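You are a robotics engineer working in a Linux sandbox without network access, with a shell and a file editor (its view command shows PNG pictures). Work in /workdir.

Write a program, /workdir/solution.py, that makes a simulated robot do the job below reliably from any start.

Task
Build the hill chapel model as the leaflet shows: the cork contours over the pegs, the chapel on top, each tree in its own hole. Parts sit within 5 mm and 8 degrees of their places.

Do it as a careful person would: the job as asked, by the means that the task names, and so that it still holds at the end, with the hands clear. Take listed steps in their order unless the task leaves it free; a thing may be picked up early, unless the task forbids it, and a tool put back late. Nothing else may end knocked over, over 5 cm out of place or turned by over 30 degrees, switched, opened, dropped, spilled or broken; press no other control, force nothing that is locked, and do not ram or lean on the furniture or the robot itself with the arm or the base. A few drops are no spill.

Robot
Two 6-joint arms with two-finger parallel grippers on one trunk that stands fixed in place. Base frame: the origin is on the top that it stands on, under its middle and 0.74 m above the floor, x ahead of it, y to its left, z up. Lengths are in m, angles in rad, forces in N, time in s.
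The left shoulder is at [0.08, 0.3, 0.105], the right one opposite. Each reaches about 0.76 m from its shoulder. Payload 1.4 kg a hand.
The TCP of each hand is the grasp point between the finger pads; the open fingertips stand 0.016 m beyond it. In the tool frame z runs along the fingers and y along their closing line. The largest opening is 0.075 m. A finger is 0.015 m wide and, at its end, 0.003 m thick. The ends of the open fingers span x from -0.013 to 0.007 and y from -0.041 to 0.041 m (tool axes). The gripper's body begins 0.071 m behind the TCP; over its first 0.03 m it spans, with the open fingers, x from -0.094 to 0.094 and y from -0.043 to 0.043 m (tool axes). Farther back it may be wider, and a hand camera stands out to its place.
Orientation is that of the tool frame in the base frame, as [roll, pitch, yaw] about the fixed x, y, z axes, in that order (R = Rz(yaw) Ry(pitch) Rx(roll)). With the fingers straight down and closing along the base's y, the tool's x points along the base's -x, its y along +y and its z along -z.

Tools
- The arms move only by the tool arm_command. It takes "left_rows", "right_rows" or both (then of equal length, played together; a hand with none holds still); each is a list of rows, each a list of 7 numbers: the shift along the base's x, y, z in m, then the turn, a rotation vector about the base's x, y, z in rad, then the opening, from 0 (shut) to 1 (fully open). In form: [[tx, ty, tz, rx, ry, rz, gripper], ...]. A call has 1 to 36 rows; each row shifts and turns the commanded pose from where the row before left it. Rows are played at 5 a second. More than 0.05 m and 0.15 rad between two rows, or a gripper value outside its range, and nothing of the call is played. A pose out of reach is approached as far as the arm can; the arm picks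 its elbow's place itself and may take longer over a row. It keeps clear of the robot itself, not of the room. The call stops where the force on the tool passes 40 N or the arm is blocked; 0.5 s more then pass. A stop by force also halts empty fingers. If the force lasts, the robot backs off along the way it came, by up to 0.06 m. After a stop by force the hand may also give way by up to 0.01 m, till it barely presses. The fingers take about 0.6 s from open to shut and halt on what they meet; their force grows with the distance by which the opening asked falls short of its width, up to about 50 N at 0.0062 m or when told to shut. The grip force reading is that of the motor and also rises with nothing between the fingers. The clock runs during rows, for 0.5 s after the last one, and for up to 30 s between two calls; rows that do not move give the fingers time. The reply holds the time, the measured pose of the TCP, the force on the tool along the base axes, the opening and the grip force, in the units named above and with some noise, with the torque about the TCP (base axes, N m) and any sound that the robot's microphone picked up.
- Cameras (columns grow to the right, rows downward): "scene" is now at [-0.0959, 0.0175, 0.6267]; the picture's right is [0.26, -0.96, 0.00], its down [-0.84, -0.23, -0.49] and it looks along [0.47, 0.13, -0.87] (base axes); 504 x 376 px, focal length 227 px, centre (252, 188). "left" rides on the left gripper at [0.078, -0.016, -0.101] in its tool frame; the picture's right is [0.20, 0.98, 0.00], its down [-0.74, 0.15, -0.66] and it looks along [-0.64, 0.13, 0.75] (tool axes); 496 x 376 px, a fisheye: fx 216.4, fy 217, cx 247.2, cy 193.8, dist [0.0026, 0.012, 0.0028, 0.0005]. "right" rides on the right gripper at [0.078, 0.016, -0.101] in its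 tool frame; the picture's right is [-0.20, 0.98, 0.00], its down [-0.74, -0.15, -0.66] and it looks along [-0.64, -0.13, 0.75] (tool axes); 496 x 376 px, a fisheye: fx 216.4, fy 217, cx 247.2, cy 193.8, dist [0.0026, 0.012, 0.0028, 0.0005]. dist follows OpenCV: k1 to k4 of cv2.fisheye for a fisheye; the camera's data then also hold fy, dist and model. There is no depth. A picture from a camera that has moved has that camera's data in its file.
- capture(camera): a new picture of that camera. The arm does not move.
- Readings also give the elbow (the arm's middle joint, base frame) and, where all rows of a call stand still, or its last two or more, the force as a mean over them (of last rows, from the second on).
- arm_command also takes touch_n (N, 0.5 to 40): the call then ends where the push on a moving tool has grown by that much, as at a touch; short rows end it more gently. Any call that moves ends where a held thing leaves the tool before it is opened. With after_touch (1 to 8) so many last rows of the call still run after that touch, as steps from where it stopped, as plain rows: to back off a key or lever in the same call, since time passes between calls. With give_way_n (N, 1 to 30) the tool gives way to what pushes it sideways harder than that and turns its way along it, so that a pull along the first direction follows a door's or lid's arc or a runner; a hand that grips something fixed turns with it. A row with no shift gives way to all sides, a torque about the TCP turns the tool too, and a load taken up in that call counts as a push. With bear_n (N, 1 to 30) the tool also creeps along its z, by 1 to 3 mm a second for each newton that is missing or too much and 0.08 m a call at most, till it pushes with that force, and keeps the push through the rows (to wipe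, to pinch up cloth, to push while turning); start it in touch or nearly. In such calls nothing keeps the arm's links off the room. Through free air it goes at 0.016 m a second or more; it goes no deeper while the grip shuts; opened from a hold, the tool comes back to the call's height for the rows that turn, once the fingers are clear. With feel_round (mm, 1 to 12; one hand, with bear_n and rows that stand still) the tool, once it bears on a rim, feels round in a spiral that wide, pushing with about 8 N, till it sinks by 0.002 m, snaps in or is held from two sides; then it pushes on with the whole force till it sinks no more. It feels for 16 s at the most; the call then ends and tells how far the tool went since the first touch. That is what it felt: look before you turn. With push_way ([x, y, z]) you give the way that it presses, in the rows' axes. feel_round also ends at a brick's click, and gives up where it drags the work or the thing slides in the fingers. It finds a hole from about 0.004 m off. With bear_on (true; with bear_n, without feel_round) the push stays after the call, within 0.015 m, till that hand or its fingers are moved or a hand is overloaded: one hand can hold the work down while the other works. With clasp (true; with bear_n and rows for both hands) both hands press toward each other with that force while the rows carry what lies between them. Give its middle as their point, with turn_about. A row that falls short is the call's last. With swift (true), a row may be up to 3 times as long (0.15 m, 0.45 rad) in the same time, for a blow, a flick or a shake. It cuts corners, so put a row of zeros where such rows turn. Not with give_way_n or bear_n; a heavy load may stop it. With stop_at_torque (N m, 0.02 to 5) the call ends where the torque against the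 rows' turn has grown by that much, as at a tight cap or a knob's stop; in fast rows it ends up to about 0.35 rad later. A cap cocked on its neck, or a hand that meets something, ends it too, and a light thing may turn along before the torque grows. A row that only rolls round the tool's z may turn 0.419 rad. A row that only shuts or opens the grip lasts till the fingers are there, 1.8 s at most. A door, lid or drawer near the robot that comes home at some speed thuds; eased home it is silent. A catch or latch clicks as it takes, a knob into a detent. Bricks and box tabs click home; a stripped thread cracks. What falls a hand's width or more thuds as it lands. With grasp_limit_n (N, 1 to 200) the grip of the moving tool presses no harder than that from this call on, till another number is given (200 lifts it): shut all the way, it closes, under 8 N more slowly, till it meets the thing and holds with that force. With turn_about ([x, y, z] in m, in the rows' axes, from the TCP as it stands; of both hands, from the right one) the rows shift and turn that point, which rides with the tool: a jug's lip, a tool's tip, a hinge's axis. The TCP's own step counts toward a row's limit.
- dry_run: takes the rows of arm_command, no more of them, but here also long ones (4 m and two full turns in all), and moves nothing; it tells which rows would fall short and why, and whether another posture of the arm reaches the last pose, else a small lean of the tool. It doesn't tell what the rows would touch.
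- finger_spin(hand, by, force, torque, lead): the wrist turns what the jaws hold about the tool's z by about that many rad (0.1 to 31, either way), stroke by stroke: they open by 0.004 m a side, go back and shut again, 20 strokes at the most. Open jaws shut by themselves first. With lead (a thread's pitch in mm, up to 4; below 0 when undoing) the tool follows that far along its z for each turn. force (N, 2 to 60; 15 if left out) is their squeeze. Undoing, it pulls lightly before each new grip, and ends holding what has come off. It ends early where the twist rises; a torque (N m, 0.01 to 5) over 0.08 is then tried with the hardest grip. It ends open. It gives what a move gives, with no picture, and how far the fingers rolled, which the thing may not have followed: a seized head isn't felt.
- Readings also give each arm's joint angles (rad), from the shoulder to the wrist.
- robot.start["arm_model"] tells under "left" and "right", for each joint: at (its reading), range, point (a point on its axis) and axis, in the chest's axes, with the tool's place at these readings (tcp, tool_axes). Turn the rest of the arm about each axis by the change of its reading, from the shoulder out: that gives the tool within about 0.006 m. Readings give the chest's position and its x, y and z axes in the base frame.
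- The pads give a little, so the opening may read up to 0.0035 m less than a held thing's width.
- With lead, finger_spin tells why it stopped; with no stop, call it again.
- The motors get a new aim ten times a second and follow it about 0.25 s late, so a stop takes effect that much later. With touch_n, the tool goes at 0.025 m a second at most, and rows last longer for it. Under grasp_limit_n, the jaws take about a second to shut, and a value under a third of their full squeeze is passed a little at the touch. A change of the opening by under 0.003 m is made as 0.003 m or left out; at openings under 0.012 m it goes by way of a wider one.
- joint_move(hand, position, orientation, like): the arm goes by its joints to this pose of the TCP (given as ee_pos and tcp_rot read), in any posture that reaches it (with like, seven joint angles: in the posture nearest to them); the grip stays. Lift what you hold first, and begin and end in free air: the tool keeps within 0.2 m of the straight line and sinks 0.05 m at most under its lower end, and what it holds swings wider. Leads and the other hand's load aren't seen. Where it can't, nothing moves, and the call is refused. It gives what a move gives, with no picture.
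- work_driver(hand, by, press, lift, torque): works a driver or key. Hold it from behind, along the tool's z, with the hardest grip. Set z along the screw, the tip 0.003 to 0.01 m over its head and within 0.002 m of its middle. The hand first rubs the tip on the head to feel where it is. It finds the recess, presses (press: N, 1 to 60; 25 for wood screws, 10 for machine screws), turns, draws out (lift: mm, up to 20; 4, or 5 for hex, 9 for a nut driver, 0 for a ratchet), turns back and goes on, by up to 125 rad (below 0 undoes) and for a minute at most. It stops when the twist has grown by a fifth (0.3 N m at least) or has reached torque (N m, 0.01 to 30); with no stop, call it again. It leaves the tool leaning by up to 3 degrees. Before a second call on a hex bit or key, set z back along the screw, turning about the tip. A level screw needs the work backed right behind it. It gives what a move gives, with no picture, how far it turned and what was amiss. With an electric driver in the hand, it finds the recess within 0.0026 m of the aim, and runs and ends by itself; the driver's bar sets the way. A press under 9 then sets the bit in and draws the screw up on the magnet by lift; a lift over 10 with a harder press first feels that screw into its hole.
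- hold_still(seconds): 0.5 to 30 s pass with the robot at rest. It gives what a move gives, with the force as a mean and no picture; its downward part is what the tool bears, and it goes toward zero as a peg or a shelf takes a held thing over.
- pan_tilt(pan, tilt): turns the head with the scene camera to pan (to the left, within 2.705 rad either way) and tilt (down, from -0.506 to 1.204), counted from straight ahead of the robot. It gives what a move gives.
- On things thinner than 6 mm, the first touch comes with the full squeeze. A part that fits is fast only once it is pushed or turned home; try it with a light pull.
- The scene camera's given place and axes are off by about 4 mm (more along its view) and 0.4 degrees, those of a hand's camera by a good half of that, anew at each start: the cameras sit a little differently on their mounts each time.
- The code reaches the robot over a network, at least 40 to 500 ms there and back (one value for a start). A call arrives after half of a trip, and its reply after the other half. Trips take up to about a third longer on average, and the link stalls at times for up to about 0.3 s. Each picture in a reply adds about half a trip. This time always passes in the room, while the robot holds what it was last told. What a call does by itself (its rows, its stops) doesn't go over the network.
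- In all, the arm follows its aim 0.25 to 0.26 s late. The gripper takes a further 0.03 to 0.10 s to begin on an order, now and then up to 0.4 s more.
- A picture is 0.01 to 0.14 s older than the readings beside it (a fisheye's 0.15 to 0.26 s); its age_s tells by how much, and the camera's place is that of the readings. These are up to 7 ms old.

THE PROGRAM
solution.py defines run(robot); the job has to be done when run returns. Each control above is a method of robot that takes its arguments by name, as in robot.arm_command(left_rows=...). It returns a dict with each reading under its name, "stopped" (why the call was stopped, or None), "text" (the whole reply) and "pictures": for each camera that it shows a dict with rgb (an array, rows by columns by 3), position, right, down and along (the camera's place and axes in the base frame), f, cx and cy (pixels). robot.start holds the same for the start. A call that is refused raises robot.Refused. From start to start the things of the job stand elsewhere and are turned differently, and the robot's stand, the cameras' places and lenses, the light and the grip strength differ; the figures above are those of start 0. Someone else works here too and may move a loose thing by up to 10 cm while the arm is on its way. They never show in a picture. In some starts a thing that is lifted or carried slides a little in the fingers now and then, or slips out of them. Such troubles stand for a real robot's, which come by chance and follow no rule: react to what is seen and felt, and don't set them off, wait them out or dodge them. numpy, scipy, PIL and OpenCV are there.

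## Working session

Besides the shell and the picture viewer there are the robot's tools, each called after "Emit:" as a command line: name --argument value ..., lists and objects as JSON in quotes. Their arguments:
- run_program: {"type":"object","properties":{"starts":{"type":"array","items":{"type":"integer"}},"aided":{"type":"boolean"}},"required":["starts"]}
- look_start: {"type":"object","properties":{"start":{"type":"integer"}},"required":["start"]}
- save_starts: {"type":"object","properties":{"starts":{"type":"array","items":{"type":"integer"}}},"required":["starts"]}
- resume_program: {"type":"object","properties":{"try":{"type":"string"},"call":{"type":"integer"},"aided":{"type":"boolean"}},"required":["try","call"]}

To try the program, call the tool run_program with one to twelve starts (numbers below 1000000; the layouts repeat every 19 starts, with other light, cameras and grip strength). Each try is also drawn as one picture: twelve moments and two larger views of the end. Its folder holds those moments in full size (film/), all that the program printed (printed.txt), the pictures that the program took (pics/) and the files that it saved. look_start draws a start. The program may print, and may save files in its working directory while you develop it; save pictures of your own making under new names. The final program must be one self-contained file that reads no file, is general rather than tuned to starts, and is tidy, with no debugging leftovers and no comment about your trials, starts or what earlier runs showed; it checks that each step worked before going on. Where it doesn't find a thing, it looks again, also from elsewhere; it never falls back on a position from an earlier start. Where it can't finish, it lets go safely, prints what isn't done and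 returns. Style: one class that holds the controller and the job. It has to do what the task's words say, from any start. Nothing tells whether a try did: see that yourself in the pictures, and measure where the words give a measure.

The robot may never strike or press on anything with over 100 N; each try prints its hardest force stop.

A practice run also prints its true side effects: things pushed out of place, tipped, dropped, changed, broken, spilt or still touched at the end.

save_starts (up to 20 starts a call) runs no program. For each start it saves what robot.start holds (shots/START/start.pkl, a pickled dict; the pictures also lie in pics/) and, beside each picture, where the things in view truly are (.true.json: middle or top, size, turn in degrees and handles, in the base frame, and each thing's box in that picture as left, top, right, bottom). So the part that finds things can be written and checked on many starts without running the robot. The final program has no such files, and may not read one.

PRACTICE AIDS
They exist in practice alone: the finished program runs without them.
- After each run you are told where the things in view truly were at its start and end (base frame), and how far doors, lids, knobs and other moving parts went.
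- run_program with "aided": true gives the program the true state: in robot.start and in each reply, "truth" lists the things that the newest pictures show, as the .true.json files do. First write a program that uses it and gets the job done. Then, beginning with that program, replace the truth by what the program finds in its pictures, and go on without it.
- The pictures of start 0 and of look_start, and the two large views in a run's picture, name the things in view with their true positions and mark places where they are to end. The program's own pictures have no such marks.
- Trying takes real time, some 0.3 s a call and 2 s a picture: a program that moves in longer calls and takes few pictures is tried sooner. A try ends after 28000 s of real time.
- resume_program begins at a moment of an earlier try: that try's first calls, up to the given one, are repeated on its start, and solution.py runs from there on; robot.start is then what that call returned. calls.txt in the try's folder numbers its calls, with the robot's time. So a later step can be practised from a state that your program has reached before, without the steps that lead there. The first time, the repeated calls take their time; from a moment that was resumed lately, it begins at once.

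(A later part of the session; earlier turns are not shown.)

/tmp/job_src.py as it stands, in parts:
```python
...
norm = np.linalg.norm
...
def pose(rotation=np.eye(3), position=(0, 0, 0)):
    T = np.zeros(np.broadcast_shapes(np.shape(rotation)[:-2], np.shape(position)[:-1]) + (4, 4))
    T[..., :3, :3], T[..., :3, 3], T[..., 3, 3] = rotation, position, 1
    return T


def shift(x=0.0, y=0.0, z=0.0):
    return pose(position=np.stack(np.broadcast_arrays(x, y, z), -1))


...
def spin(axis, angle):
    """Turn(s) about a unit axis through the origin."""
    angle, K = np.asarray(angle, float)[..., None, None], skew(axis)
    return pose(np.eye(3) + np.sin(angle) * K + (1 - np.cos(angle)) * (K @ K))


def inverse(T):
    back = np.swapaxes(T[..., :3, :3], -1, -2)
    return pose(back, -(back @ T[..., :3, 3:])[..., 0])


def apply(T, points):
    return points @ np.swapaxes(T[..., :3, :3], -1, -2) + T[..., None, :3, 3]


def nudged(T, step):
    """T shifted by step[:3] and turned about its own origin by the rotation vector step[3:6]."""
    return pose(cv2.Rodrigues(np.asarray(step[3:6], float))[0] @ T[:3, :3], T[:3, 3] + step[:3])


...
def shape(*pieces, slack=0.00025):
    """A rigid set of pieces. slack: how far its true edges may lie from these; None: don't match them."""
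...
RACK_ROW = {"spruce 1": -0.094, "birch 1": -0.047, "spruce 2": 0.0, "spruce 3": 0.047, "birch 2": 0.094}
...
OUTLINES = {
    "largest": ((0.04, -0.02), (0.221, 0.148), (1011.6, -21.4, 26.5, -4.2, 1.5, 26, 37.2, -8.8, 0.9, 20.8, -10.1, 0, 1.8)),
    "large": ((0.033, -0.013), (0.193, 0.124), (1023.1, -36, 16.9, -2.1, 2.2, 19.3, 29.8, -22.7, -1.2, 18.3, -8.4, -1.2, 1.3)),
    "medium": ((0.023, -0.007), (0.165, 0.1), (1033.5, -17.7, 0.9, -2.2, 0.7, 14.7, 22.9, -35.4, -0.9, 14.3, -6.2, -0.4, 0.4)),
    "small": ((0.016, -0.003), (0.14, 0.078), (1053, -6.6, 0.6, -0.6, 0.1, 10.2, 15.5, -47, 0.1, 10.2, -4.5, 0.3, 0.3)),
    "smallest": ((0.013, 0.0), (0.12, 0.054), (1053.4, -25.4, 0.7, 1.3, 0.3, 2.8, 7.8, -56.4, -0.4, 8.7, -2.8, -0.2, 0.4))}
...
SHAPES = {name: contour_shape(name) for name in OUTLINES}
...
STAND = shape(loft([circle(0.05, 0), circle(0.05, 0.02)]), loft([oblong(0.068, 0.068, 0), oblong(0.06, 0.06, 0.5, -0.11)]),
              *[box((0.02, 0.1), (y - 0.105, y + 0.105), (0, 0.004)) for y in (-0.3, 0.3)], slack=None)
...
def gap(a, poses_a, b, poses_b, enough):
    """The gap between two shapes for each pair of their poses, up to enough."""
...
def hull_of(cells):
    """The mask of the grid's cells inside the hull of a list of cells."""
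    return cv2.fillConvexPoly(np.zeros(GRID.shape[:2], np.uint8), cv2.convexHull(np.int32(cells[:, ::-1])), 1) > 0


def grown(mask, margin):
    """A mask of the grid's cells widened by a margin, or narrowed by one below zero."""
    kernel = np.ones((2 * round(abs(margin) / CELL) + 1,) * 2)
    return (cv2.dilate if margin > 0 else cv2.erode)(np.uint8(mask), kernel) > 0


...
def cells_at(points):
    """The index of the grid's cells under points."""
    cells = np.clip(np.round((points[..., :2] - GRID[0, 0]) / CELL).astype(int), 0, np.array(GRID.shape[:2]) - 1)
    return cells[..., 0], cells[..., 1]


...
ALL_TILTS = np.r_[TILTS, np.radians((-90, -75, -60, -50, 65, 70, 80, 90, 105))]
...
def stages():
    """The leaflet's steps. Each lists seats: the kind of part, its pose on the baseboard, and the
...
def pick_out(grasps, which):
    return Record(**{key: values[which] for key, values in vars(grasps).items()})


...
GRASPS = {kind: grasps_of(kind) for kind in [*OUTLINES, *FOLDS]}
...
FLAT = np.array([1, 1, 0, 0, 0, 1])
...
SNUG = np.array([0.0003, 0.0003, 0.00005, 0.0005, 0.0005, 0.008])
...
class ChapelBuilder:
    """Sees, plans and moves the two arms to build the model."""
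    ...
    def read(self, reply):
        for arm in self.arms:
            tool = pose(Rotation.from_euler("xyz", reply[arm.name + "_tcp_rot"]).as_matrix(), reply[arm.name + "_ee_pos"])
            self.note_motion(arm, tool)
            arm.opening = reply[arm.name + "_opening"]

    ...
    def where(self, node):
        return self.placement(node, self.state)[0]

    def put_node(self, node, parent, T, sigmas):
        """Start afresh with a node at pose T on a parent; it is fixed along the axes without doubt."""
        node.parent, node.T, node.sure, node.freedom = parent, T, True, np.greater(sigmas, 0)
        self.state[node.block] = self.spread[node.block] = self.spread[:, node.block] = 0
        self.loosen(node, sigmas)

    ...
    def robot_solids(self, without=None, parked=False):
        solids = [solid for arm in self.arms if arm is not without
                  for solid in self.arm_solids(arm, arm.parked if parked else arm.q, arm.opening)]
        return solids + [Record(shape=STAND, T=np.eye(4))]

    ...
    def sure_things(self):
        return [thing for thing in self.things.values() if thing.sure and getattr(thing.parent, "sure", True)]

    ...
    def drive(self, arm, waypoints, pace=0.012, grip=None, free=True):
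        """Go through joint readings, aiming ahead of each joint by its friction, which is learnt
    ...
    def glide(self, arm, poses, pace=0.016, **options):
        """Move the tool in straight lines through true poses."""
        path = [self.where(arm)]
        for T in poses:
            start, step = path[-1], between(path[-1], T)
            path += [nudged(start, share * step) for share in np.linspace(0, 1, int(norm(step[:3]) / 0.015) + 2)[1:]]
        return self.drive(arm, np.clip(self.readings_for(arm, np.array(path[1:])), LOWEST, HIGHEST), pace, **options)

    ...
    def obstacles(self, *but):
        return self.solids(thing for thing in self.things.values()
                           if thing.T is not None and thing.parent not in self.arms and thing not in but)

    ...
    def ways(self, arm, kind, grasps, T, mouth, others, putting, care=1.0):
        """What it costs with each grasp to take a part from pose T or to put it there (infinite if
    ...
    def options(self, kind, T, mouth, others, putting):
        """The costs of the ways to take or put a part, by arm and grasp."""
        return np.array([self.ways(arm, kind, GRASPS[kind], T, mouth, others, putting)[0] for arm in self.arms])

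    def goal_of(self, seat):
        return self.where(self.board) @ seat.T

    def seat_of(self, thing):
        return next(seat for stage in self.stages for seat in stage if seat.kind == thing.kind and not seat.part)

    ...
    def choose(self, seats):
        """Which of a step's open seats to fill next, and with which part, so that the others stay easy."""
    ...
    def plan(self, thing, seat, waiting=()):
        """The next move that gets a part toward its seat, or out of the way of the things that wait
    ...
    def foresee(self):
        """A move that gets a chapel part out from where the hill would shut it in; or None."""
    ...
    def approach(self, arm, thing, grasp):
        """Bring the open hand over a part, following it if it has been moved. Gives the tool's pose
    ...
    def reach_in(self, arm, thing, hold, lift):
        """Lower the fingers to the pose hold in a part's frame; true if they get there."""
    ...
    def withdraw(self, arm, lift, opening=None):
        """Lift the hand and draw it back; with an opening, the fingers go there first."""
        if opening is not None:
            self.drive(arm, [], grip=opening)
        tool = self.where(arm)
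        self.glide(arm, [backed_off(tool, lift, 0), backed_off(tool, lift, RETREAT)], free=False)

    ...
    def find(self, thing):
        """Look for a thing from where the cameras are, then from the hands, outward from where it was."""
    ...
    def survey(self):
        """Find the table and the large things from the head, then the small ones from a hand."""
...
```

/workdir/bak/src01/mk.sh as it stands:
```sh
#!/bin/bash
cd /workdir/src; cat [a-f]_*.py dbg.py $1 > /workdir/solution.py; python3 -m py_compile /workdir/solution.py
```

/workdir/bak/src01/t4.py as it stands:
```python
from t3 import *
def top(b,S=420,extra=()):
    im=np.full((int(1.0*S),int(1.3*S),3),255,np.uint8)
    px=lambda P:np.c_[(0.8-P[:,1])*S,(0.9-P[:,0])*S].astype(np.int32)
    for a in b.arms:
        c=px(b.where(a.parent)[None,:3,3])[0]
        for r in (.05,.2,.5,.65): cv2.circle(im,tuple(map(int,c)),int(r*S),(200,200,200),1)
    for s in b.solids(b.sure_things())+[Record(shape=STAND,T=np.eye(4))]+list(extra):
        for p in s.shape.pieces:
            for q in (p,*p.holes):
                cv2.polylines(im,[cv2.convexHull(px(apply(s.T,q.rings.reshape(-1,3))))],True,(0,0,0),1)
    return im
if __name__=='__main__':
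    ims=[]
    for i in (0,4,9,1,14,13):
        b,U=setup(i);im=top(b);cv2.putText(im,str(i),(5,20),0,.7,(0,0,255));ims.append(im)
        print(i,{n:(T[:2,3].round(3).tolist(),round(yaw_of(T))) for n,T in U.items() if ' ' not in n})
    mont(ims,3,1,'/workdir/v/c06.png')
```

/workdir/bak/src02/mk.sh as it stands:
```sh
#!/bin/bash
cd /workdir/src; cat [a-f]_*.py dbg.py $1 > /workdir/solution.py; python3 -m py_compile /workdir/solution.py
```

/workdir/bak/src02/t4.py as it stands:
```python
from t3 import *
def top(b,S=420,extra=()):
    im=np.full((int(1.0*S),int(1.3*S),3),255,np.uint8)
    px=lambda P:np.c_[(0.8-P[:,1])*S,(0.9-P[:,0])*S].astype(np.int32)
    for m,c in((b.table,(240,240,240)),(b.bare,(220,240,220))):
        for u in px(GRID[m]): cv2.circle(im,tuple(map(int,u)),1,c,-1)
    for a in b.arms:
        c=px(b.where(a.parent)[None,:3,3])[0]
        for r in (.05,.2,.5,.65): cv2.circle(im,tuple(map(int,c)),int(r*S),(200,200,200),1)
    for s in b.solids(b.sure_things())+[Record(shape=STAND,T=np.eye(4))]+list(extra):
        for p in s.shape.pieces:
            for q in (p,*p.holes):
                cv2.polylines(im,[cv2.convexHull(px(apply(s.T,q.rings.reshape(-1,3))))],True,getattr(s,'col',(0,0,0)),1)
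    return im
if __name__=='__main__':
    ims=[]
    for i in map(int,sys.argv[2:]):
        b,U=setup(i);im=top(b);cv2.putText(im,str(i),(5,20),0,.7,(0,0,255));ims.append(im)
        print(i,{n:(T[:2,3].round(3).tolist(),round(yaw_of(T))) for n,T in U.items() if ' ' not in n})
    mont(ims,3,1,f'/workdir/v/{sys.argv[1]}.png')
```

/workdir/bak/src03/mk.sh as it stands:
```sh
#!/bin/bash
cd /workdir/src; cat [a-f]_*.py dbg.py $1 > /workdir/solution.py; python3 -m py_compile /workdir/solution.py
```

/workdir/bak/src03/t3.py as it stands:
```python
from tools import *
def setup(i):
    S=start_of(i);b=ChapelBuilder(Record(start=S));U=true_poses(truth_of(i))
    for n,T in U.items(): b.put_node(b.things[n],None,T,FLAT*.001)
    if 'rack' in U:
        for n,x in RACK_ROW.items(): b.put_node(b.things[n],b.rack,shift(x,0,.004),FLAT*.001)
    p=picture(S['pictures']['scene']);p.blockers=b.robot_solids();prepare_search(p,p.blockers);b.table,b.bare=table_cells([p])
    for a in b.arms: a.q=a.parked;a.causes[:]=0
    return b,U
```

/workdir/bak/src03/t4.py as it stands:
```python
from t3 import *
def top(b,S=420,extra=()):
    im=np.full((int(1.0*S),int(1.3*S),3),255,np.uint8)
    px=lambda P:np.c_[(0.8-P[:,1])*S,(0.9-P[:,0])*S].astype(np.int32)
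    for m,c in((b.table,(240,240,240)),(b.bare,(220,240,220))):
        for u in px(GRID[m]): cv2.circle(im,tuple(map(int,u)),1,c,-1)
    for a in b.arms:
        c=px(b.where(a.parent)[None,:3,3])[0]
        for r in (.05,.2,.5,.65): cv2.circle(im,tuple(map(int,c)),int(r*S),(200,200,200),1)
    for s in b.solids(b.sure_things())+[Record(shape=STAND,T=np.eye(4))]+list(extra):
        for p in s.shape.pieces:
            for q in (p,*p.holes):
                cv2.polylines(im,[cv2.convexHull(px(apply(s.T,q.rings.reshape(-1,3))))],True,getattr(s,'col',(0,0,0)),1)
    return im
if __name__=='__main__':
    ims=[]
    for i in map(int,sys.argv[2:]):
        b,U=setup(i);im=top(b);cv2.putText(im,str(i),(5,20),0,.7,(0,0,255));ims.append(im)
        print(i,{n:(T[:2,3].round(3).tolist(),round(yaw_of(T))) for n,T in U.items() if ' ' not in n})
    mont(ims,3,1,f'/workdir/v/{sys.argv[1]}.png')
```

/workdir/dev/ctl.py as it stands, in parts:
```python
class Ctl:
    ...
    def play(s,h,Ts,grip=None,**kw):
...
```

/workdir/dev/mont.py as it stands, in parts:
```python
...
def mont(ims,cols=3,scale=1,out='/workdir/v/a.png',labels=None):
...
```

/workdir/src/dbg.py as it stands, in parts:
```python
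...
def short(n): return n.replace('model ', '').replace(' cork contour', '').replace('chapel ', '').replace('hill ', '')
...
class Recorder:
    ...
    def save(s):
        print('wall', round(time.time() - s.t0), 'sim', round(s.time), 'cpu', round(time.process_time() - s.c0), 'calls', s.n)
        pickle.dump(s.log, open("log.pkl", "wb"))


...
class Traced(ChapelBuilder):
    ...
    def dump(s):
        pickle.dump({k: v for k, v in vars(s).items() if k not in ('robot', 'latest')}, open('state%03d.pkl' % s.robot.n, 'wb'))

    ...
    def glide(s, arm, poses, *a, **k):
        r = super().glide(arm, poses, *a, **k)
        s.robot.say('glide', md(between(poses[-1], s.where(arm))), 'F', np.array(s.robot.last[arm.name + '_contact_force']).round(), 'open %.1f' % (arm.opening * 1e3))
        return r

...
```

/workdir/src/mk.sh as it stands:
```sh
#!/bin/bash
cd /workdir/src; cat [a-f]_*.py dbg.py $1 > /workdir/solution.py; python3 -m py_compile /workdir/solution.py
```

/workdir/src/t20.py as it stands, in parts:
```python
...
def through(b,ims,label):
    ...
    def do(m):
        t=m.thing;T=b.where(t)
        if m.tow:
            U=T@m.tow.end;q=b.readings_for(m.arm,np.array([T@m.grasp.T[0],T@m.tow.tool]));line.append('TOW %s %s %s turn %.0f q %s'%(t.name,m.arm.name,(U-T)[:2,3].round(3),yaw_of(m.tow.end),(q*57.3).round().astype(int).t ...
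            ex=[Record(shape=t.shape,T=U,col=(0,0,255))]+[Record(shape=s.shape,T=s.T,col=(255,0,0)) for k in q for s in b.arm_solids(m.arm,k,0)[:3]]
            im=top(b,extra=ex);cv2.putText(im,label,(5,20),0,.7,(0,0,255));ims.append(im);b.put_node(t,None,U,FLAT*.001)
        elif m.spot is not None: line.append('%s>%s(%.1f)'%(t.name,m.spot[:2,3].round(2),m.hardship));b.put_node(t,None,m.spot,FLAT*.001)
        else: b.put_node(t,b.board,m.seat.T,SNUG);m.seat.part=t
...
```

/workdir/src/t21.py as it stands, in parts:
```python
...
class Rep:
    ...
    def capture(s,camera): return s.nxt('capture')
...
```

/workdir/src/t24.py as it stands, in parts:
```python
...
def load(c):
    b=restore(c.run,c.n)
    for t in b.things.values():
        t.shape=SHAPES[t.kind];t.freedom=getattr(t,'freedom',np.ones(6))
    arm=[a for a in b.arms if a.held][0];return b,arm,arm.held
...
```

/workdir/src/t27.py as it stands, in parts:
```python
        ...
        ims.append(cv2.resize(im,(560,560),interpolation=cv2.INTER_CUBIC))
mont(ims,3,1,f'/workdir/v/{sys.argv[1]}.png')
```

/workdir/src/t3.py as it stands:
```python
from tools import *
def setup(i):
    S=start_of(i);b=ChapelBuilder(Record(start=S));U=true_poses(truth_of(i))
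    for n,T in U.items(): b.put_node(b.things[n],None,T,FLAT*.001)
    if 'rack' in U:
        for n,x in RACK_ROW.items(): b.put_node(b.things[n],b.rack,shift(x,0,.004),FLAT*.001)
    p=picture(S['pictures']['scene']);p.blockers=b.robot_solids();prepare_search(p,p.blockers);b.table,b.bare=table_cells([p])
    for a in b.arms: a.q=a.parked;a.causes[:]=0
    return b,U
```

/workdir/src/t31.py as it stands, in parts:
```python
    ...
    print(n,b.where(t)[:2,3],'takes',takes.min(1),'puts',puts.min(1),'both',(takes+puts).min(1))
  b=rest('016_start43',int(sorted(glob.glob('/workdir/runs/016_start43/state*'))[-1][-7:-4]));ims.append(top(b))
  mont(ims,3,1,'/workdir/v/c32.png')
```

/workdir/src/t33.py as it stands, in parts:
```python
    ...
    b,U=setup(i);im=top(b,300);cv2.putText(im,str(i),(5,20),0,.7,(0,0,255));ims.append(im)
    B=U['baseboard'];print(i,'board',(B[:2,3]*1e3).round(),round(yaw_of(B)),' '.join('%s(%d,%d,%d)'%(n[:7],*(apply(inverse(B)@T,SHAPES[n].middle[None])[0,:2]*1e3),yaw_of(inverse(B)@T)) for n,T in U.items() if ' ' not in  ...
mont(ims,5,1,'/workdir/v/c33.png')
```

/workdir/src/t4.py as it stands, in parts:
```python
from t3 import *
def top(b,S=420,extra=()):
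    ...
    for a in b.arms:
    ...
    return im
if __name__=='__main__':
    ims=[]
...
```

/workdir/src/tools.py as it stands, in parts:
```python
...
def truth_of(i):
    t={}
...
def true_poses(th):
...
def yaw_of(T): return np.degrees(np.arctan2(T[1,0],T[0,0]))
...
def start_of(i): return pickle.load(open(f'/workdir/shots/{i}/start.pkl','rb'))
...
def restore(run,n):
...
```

View /workdir/v/c33.png

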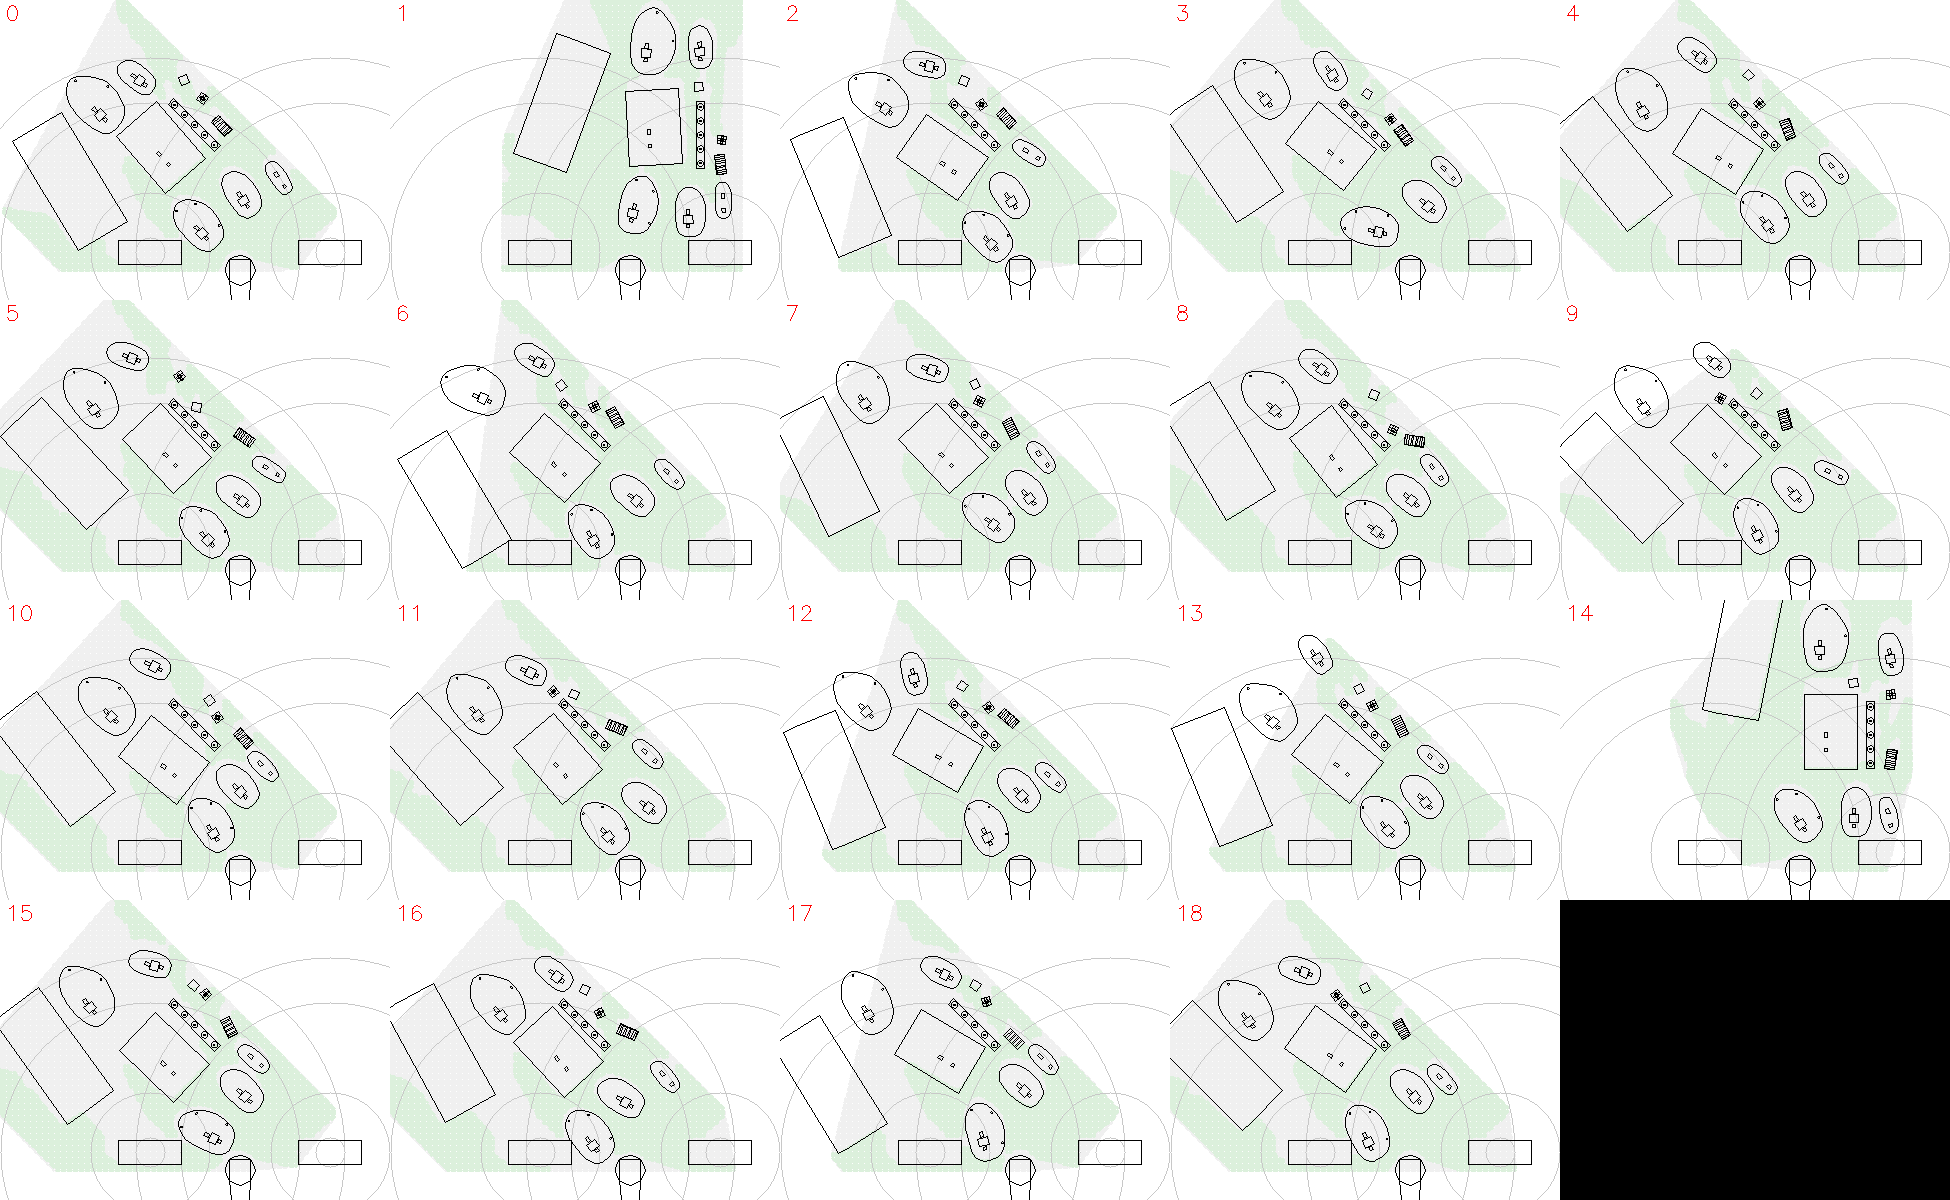

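```bash
cd /workdir/src; export OMP_NUM_THREADS=1; cat > t34.py <<'E'
# plan through synthetic layouts: t34.py tag first last [step]
from t4 import *
def base():
    if os.path.exists('/tmp/lay.pkl'): return pickle.load(open('/tmp/lay.pkl','rb'))
    Us=[true_poses(truth_of(i)) for i in range(19)];masks={}
    for d in sorted(glob.glob('/workdir/runs/016*')):
        s=int(d.split('start')[1])%19;b=restore(os.path.basename(d),int(sorted(glob.glob(d+'/state*'))[1][-7:-4]))
        m=masks.setdefault(s in(1,14),[]);m.append((b.table,b.bare))
    masks={k:(np.mean([x[0] for x in v],0)>=.5,np.mean([x[1] for x in v],0)>=.3) for k,v in masks.items()}
    pickle.dump((Us,masks),open('/tmp/lay.pkl','wb'));return Us,masks
Us,masks=base();S0=start_of(0)
def layout(seed):
    r=np.random.default_rng(seed);front=seed%5==4 if seed>=19 else seed in(1,14)
    b=ChapelBuilder(Record(start=S0));b.table,b.bare=masks[front]
    for a in b.arms: a.q=a.parked;a.causes[:]=0
    R=Us[1 if front else 0]['rack'];U={'rack':R};fixed=b.robot_solids(parked=True)[-1:]
    for n in ['baseboard','leaflet',*OUTLINES,'nave','tower','spire']:
        for k in range(400):
            V=Us[r.integers(19)];m=SHAPES[n].middle*(1,1,0)
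            T=shift(*r.normal(0,.012,2))@R@inverse(V['rack'])@V[n]@shift(*m)@spin(Z,r.normal(0,.1))@shift(*-m)
            if all(gap(SHAPES[n],T[None],SHAPES[o],W,.008)[0]>=.008 for o,W in U.items()) and gap(SHAPES[n],T[None],STAND,np.eye(4),.003)[0]>0: break
        U[n]=T
    if seed<19: U={n:T for n,T in Us[seed].items() if ' ' not in n}
    for n,T in U.items(): b.put_node(b.things[n],None,T,FLAT*.001)
    for n,x in RACK_ROW.items(): b.put_node(b.things[n],b.rack,shift(x,0,.004),FLAT*.001)
    for t in b.sure_things():
        f=grown(hull_of(np.c_[cells_at(apply(b.where(t),t.shape.corners))]),.012);b.table=hull_of(np.argwhere(b.table|f&(t.kind!='leaflet')));b.bare=b.bare|f&(t.kind in GRASPS)
    return b,r
def through(b,r,label,trees=False):
    line=[]
    def do(m):
        t=m.thing;T=b.where(t);noise=lambda T,s:nudged(T,r.normal(0,1,6)*FLAT*np.repeat([s,10*s],3))
        if m.tow: U=noise(T@m.tow.end,.005);line.append('tow %s(%d)'%(t.name,norm((U-T)[:2,3])*1e3));b.put_node(t,None,U,FLAT*.001)
        elif m.spot is not None: line.append('%s>%s(%.1f)'%(t.name,m.spot[:2,3].round(2),m.hardship));b.put_node(t,None,noise(m.spot,.002),FLAT*.001)
        else:
            b.put_node(t,b.board,m.seat.T,SNUG);m.seat.part=t
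            if m.hardship>4: line.append('%s hard %.1f'%(t.name,m.hardship))
    for st in b.stages[:None if trees else -1]:
        for _ in st:
            t,seat=b.choose([s for s in st if not s.part])
            for k in range(10):
                m=b.foresee() or b.plan(t,seat)
                if m is None: break
                do(m)
                if seat.part: break
            if not seat.part:
                line.append(t.name+(' LOOP' if m else ' NOPLAN'));pickle.dump(({k:v for k,v in vars(b).items() if k!='robot'},t.name),open(f'/tmp/fail_{label}_{t.name}.pkl','wb'))
            b.put_node(t,b.board,seat.T,SNUG);seat.part=t
    return line
def failure(seed,name):
    b=ChapelBuilder.__new__(ChapelBuilder);vars(b).update(pickle.load(open(f'/tmp/fail_{seed}_{name}.pkl','rb'))[0]);t=b.things[name];return b,t,b.seat_of(t)
if __name__=='__main__':
  for i in eval(sys.argv[1]):
    b,r=layout(i);t0=time.time()
    print(i,' | '.join(through(b,r,i,len(sys.argv)>2)),'%.0fs'%(time.time()-t0),flush=True)
E
python3 -c "import t34"; (timeout 1500 python3 t34.py "range(20,80,2)" > /tmp/p0.txt 2>&1 &) ; (timeout 1500 python3 t34.py "range(21,80,2)" > /tmp/p1.txt 2>&1 &); sleep 500; cat /tmp/p0.txt /tmp/p1.txt
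```

```text
20 large>[0.13 0.08](0.6) | small>[0.61 0.44](2.4) 8s
22 small>[0.58 0.4 ](1.7) | spire>[0.48 0.02](1.6) 8s
24 tow largest(83) | tow largest(42) | tow largest(15) | tow largest(23) | medium>[ 0.22 -0.04](1.0) | small>[0.3  0.06](2.2) | smallest>[ 0.29 -0.16](1.1) 21s
26 tower>[0.46 0.02](0.9) 7s
28 smallest>[ 0.35 -0.05](0.6) | tower>[0.48 0.04](0.5) 10s
30 large>[0.04 0.52](0.8) | small>[0.55 0.48](1.6) | spire>[0.46 0.02](1.8) 11s
32 tow largest(14) | small>[0.54 0.46](1.7) 14s
34 tow largest(134) | medium>[ 0.22 -0.07](1.0) | smallest>[ 0.26 -0.16](1.5) 12s
36 large>[ 0.18 -0.11](0.9) | small>[0.58 0.4 ](2.3) 10s
38 large>[0.14 0.07](0.7) | tow small(94) | small>[0.5  0.46](1.4) | smallest>[ 0.32 -0.03](0.6) | tower>[0.48 0.04](0.9) | spire NOPLAN 26s
40 large>[0.13 0.09](0.7) | small>[0.55 0.44](1.6) | tower>[0.46 0.02](1.2) 10s
42 small>[0.54 0.52](1.8) | smallest>[ 0.3  -0.03](0.6) | spire>[0.46 0.02](1.0) 10s
44 tow small(59) | small>[0.32 0.08](1.0) | tow largest(122) | largest>[0.24 0.22](1.8) | smallest>[ 0.29 -0.16](1.5) 20s
46 tow small(108) | smallest>[ 0.35 -0.03](0.6) 14s
48 tow small(148) | smallest>[ 0.3  -0.07](0.6) 11s
50 tow small(119) 10s
52 smallest>[ 0.3  -0.03](0.6) | tower>[0.38 0.02](0.7) 9s
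54 largest NOPLAN | small>[0.32 0.06](1.5) | smallest>[ 0.21 -0.08](1.3) | spire NOPLAN 17s
56 small>[0.47 0.48](1.2) 6s
58 large>[0.13 0.08](0.8) | small>[0.58 0.4 ](2.0) | smallest>[ 0.35 -0.03](0.6) | spire NOPLAN 21s
60 small>[0.51 0.48](1.8) 7s
62 large>[ 0.17 -0.12](0.8) | tow small(133) | tower>[0.58 0.33](0.8) 17s
64 tow largest(119) | largest>[0.34 0.11](2.0) | large>[0.16 0.01](1.1) | tow small(149) | smallest>[ 0.22 -0.09](1.8) 15s
66 small>[0.55 0.51](1.6) | tower>[0.46 0.02](0.9) 9s
68 large>[ 0.13 -0.09](0.9) | tow small(191) | smallest>[ 0.35 -0.05](0.6) 21s
70 small>[0.56 0.42](1.8) | tower>[0.48 0.04](0.5) | spire>[0.5  0.07](1.6) 11s
72 tow small(128) | smallest>[ 0.3  -0.05](0.6) 12s
74 tow small(69) | small>[0.33 0.1 ](0.9) | tow largest(192) | largest>[0.18 0.16](1.3) | smallest>[ 0.26 -0.06](0.8) 21s
76 small>[0.57 0.48](1.6) | smallest>[ 0.3  -0.03](0.6) | tower>[0.5  0.04](1.1) | spire NOPLAN 13s
78 small>[0.56 0.42](1.3) 5s
21  5s
23 tow small(126) | tower>[0.46 0.02](0.8) | spire NOPLAN 21s
25 smallest>[ 0.32 -0.  ](0.6) | tower>[0.55 0.09](1.6) 9s
27 smallest>[ 0.32 -0.03](0.6) 7s
29 tow largest(95) | largest>[0.19 0.1 ](1.6) | tow small(49) | smallest NOPLAN 15s
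31 large>[0.13 0.1 ](0.6) | small>[0.51 0.47](1.3) | smallest>[ 0.3  -0.05](0.6) | spire>[0.48 0.02](1.4) 13s
33 spire>[ 0.43 -0.  ](1.5) 7s
35 large>[0.17 0.11](0.8) | smallest>[ 0.3  -0.05](0.6) 10s
37 small>[0.47 0.49](1.8) 7s
39 tow largest(45) | tow largest(13) | largest>[0.26 0.18](2.2) | medium>[ 0.22 -0.05](1.0) | tow small(104) | smallest NOPLAN 16s
41 tow largest(20) | small>[0.55 0.48](1.6) | smallest>[ 0.3  -0.03](0.6) | spire>[0.46 0.02](1.6) 17s
43 tow small(142) | smallest>[ 0.3  -0.07](0.6) 13s
45 large>[0.04 0.53](0.8) | smallest>[ 0.31 -0.01](0.7) | tower>[0.46 0.02](0.9) | spire>[0.5  0.07](1.1) 14s
47 small>[0.61 0.37](2.8) | smallest>[ 0.3  -0.07](0.6) | spire NOPLAN 14s
49 largest NOPLAN | medium>[ 0.25 -0.05](1.1) | small>[0.32 0.08](1.8) | smallest>[ 0.29 -0.11](0.9) 16s
51 small>[0.53 0.48](1.5) | spire NOPLAN 10s
53 small>[0.49 0.48](1.4) | smallest>[ 0.3  -0.07](0.6) 8s
55 large>[0.13 0.09](0.8) | small>[0.56 0.41](1.5) | tower>[0.48 0.02](0.8) 11s
57 tow small(83) | smallest>[ 0.32 -0.03](0.6) 12s
59 small>[0.3  0.15](2.4) | tow largest(193) | tow largest(61) | smallest>[ 0.29 -0.16](1.3) 16s
61 smallest>[ 0.3  -0.05](0.6) 7s
63 tow small(175) | tower>[0.46 0.02](0.7) 11s
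65 tow small(172) | smallest>[ 0.32 -0.05](0.6) 10s
67 smallest>[ 0.3  -0.05](0.6) 7s
69 small>[0.28 0.13](1.5) | tow largest(146) | tow largest(115) | smallest NOPLAN | nave>[ 0.26 -0.05](0.4) 19s
71 tow small(44) | smallest>[ 0.32 -0.03](0.6) | tower>[0.46 0.02](0.6) 19s
73 small>[0.59 0.39](1.4) | spire>[0.48 0.02](2.2) 9s
75 large>[0.18 0.09](0.8) | tow small(96) | smallest>[ 0.3  -0.03](0.6) 15s
77 smallest>[ 0.32 -0.05](0.6) 6s
79 tow largest(64) | largest>[0.34 0.11](1.2) | tow small(51) | small>[0.3  0.08](1.2) | smallest>[ 0.21 -0.06](0.8) | nave>[ 0.48 -0.32](0.4) 17s
```

```bash
cd /workdir/src; export OMP_NUM_THREADS=1; cat > t35.py <<'E'
from t34 import *
ims=[]
for f in sorted(glob.glob('/tmp/fail_*.pkl'))[:12]:
    _,s,n=f[:-4].split('_');b,t,seat=failure(s,n);im=top(b,480,[Record(shape=t.shape,T=b.where(t),col=(0,0,255))])[:440,100:];cv2.putText(im,s+' '+n,(5,20),0,.7,(0,0,255));ims.append(im)
    takes=b.takes(t);puts=b.options(t.kind,b.goal_of(seat),seat.mouth,b.obstacles(t),True)
    print(s,n,b.where(t)[:2,3],round(yaw_of(b.where(t))),'takes',takes.min(1),'puts',puts.min(1),'alone',b.options(t.kind,b.where(t),0,[],False).min(1))
mont(ims,4,1,f'/workdir/v/{sys.argv[1]}.png')
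E
python3 t35.py c34
```

```text
23 spire [0.5373 0.1477] 72 takes [inf inf] puts [0.5993 1.3668] alone [0.6528 1.9501]
29 smallest [ 0.151  -0.3104] 22 takes [inf inf] puts [2.1379 0.7467] alone [inf inf]
38 spire [0.5365 0.1406] 85 takes [inf inf] puts [0.5565 1.2631] alone [0.6651    inf]
39 smallest [ 0.1529 -0.3287] -2 takes [inf inf] puts [1.5627 0.7844] alone [inf inf]
47 spire [0.6504 0.1786] 46 takes [inf inf] puts [0.7611 1.4298] alone [1.2322    inf]
49 largest [ 0.7212 -0.0548] -8 takes [inf inf] puts [1.6496 0.9598] alone [inf inf]
51 spire [0.6561 0.1574] 56 takes [inf inf] puts [0.6016 1.2056] alone [1.1303    inf]
54 largest [ 0.7632 -0.0389] 3 takes [inf inf] puts [1.0555 1.041 ] alone [inf inf]
54 spire [ 0.5798 -0.2757] 10 takes [inf inf] puts [1.0096 0.5908] alone [   inf 0.7068]
58 spire [0.6284 0.1967] 18 takes [inf inf] puts [0.7178 1.4045] alone [0.9745    inf]
69 smallest [ 0.1618 -0.3023] 12 takes [inf inf] puts [1.0444 0.9385] alone [inf inf]
76 spire [0.5959 0.1122] 68 takes [inf inf] puts [0.6057 1.1876] alone [0.8184    inf]
```

View /workdir/v/c34.png

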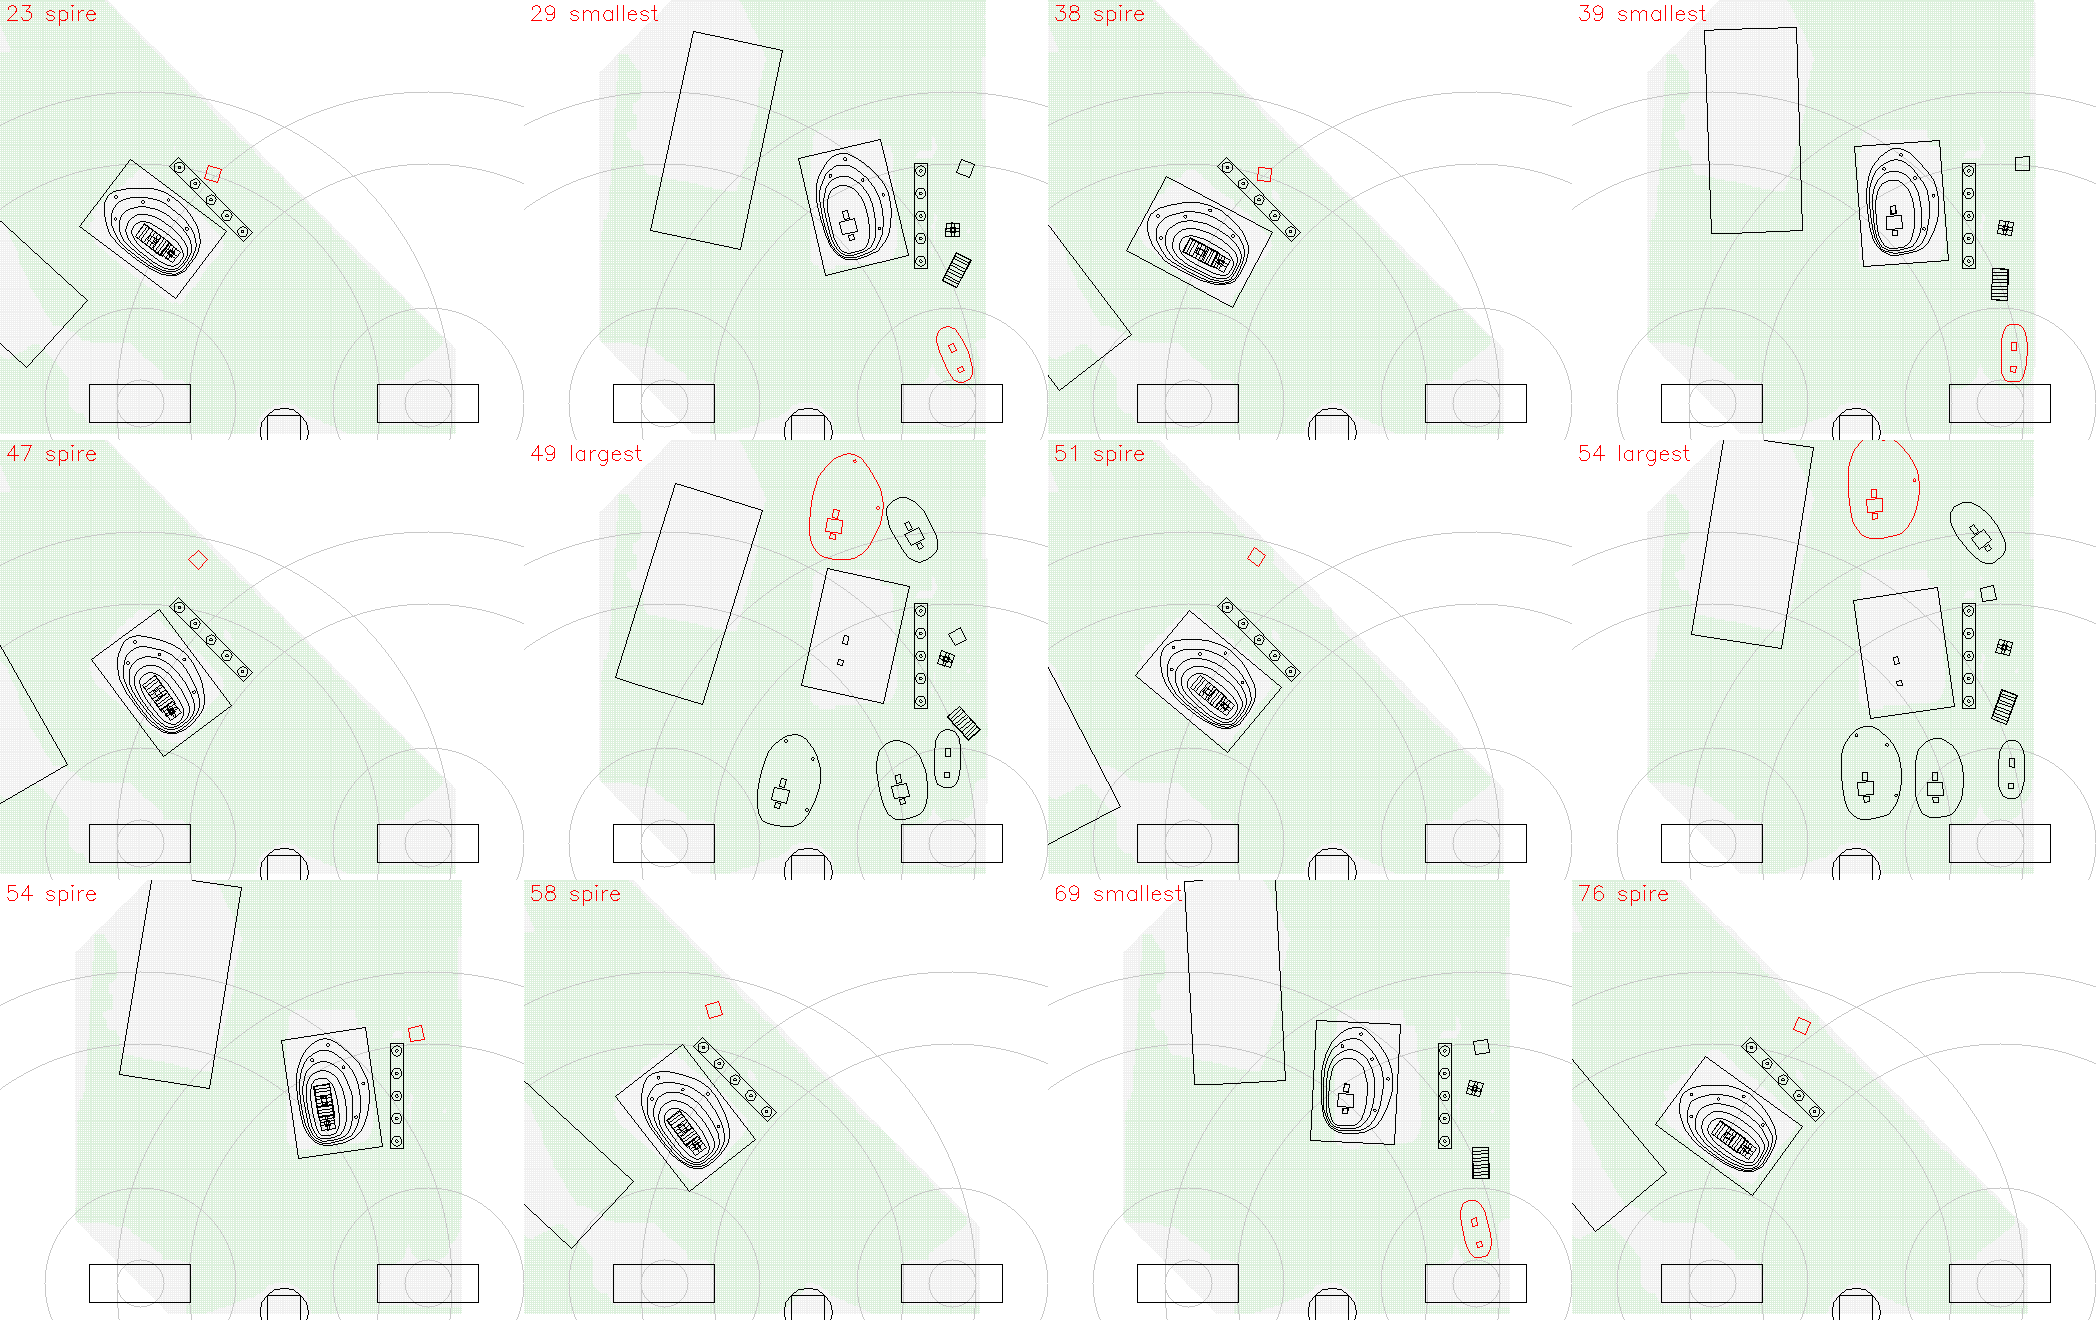

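```bash
cd /workdir/src; export OMP_NUM_THREADS=1; cat > t36.py <<'E'
from t34 import *
np.set_printoptions(precision=1,linewidth=220)
g=GRASPS['spire'];cases=[failure(s,'spire') for s in(23,38,47,51,54,58,76)]
b=restore('016_start43',int(sorted(glob.glob('/workdir/runs/016_start43/state*'))[-1][-7:-4]));cases.append((b,b.things['spire'],0))
def test(h,yaw,lean):
    out=[]
    for b,t,_ in cases:
        best=np.inf
        for y in {yaw,-yaw}:
          for l in {lean,-lean}:
            n=len(ALL_TILTS);heads=np.repeat([0,np.pi,np.pi/2,-np.pi/2],n)
            L=spin(Z,heads)@spin(X,np.radians(l))@spin(Z,-heads)
            G=Record(T=shift(z=h/1e3+.018*np.sin(np.radians(abs(l))))@spin(Z,np.radians(y))@L@g.T,width=g.width+.004*(yaw>0)-.00068*max(h-8,0),play=g.play*.8,cost=g.cost)
            best=min(best,min(b.ways(a,'spire',G,b.where(t),0,b.obstacles(t),False)[0].min() for a in b.arms))
        out.append(best)
    print(h,yaw,lean,np.array(out),flush=True)
for h in(0,10,20):
    for yaw,lean in((0,0),(15,0),(30,0),(45,0),(0,10),(0,20),(15,10)): test(h,yaw,lean)
E
python3 t36.py
```

```text
0 0 0 [2.  inf inf inf 1.2 inf inf inf]
0 15 0 [0.9 1.8 1.5 1.5 0.7 1.3 0.9 1.1]
0 30 0 [0.9 0.8 1.1 1.5 0.8 1.2 0.9 1.2]
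0 45 0 [inf 0.9 inf 1.2 1.  1.4 1.1 1.9]
0 0 10 [inf inf 3.5 inf inf 2.4 inf inf]
0 0 20 [inf inf inf inf inf inf inf inf]
0 15 10 [inf inf inf inf inf inf inf inf]
10 0 0 [0.7 inf 1.4 inf 0.6 inf 0.9 1. ]
10 15 0 [0.5 1.  0.9 1.4 0.5 1.1 0.7 0.6]
10 30 0 [0.7 0.5 1.  1.3 0.7 0.8 0.8 0.7]
10 45 0 [2.9 0.6 inf 1.1 0.9 0.9 1.1 1. ]
10 0 10 [0.8 0.5 1.  inf 0.5 1.4 0.8 0.7]
10 0 20 [0.7 0.6 0.6 1.6 0.5 0.6 0.7 0.5]
10 15 10 [0.4 0.6 0.8 1.  0.5 0.8 0.6 0.7]
20 0 0 [0.6 0.5 1.3 inf 0.4 inf 0.7 0.7]
20 15 0 [0.5 0.5 0.9 1.4 0.5 1.  0.6 0.5]
20 30 0 [0.6 0.5 1.  1.1 0.6 0.7 0.7 0.7]
20 45 0 [0.8 0.6 inf 1.  0.9 0.8 1.1 1. ]
20 0 10 [0.6 0.4 0.8 1.6 0.4 0.9 0.7 0.5]
20 0 20 [0.6 0.5 0.7 1.7 0.5 0.6 0.7 0.5]
20 15 10 [0.4 0.4 0.7 0.9 0.4 0.7 0.6 0.5]
```

```bash
cd /workdir/src; export OMP_NUM_THREADS=1; cat > x5.py <<'E'

def run(robot):
    R = Recorder(robot); b = Traced(R)
    def truth(t, tag, arm):
        r = R.capture(camera=arm.name)
        print(tag, 'open %.1f' % (arm.opening * 1e3), [(x['centre'], x['yaw'], x['tilt']) for x in r['truth'] if t.kind == short(x['name'])])
    try:
        b.survey()
        for name, angle, h in (('spire', 15, 0), ('spire', -30, 0), ('tower', 18, 0), ('nave', 18, 0), ('smallest', 18, 0), ('large', 18, 0), ('spire', 0, .015)):
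            t = b.things[name]; g = GRASPS[name]; b.focus = t, b.seat_of(t)
            c = g.T[:, :3, 3] * 0 if name not in OUTLINES else apply(g.T, np.array([[0, 0, .012]]))[:, 0] * (1, 1, 0)
            G = Record(T=pose(position=c + h * Z) @ spin(Z, np.radians(angle)) @ pose(position=-c) @ g.T, width=g.width + .003, play=g.play, cost=g.cost)
            costs = np.array([b.ways(a, name, G, b.where(t), 0, b.obstacles(t), False)[0] for a in b.arms])
            if np.isinf(costs.min()): print(name, 'no way'); continue
            n, k = np.unravel_index(costs.argmin(), costs.shape); arm = b.arms[n]; grasp = pick_out(G, [k])
            hold = b.approach(arm, t, grasp)
            if hold is None or not b.reach_in(arm, t, hold, .012): print(name, 'no reach'); b.withdraw(arm, .012); continue
            print(name, angle, h); truth(t, ' before', arm)
            b.drive(arm, [], grip=0); truth(t, ' shut', arm)
            T = b.where(arm); b.glide(arm, [shift(z=.02) @ T], free=False); truth(t, ' lifted', arm)
            b.read(R.hold_still(seconds=15)); truth(t, ' 15 s', arm)
            b.glide(arm, [T], free=False); b.withdraw(arm, .012, grasp.width[0] + grasp.play[0]); truth(t, ' back', arm)
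            t.sure = False; b.find(t)
    except Exception:
        traceback.print_exc()
    finally:
        R.save()
E
./mk.sh x5.py
```

```text
(no output)
```

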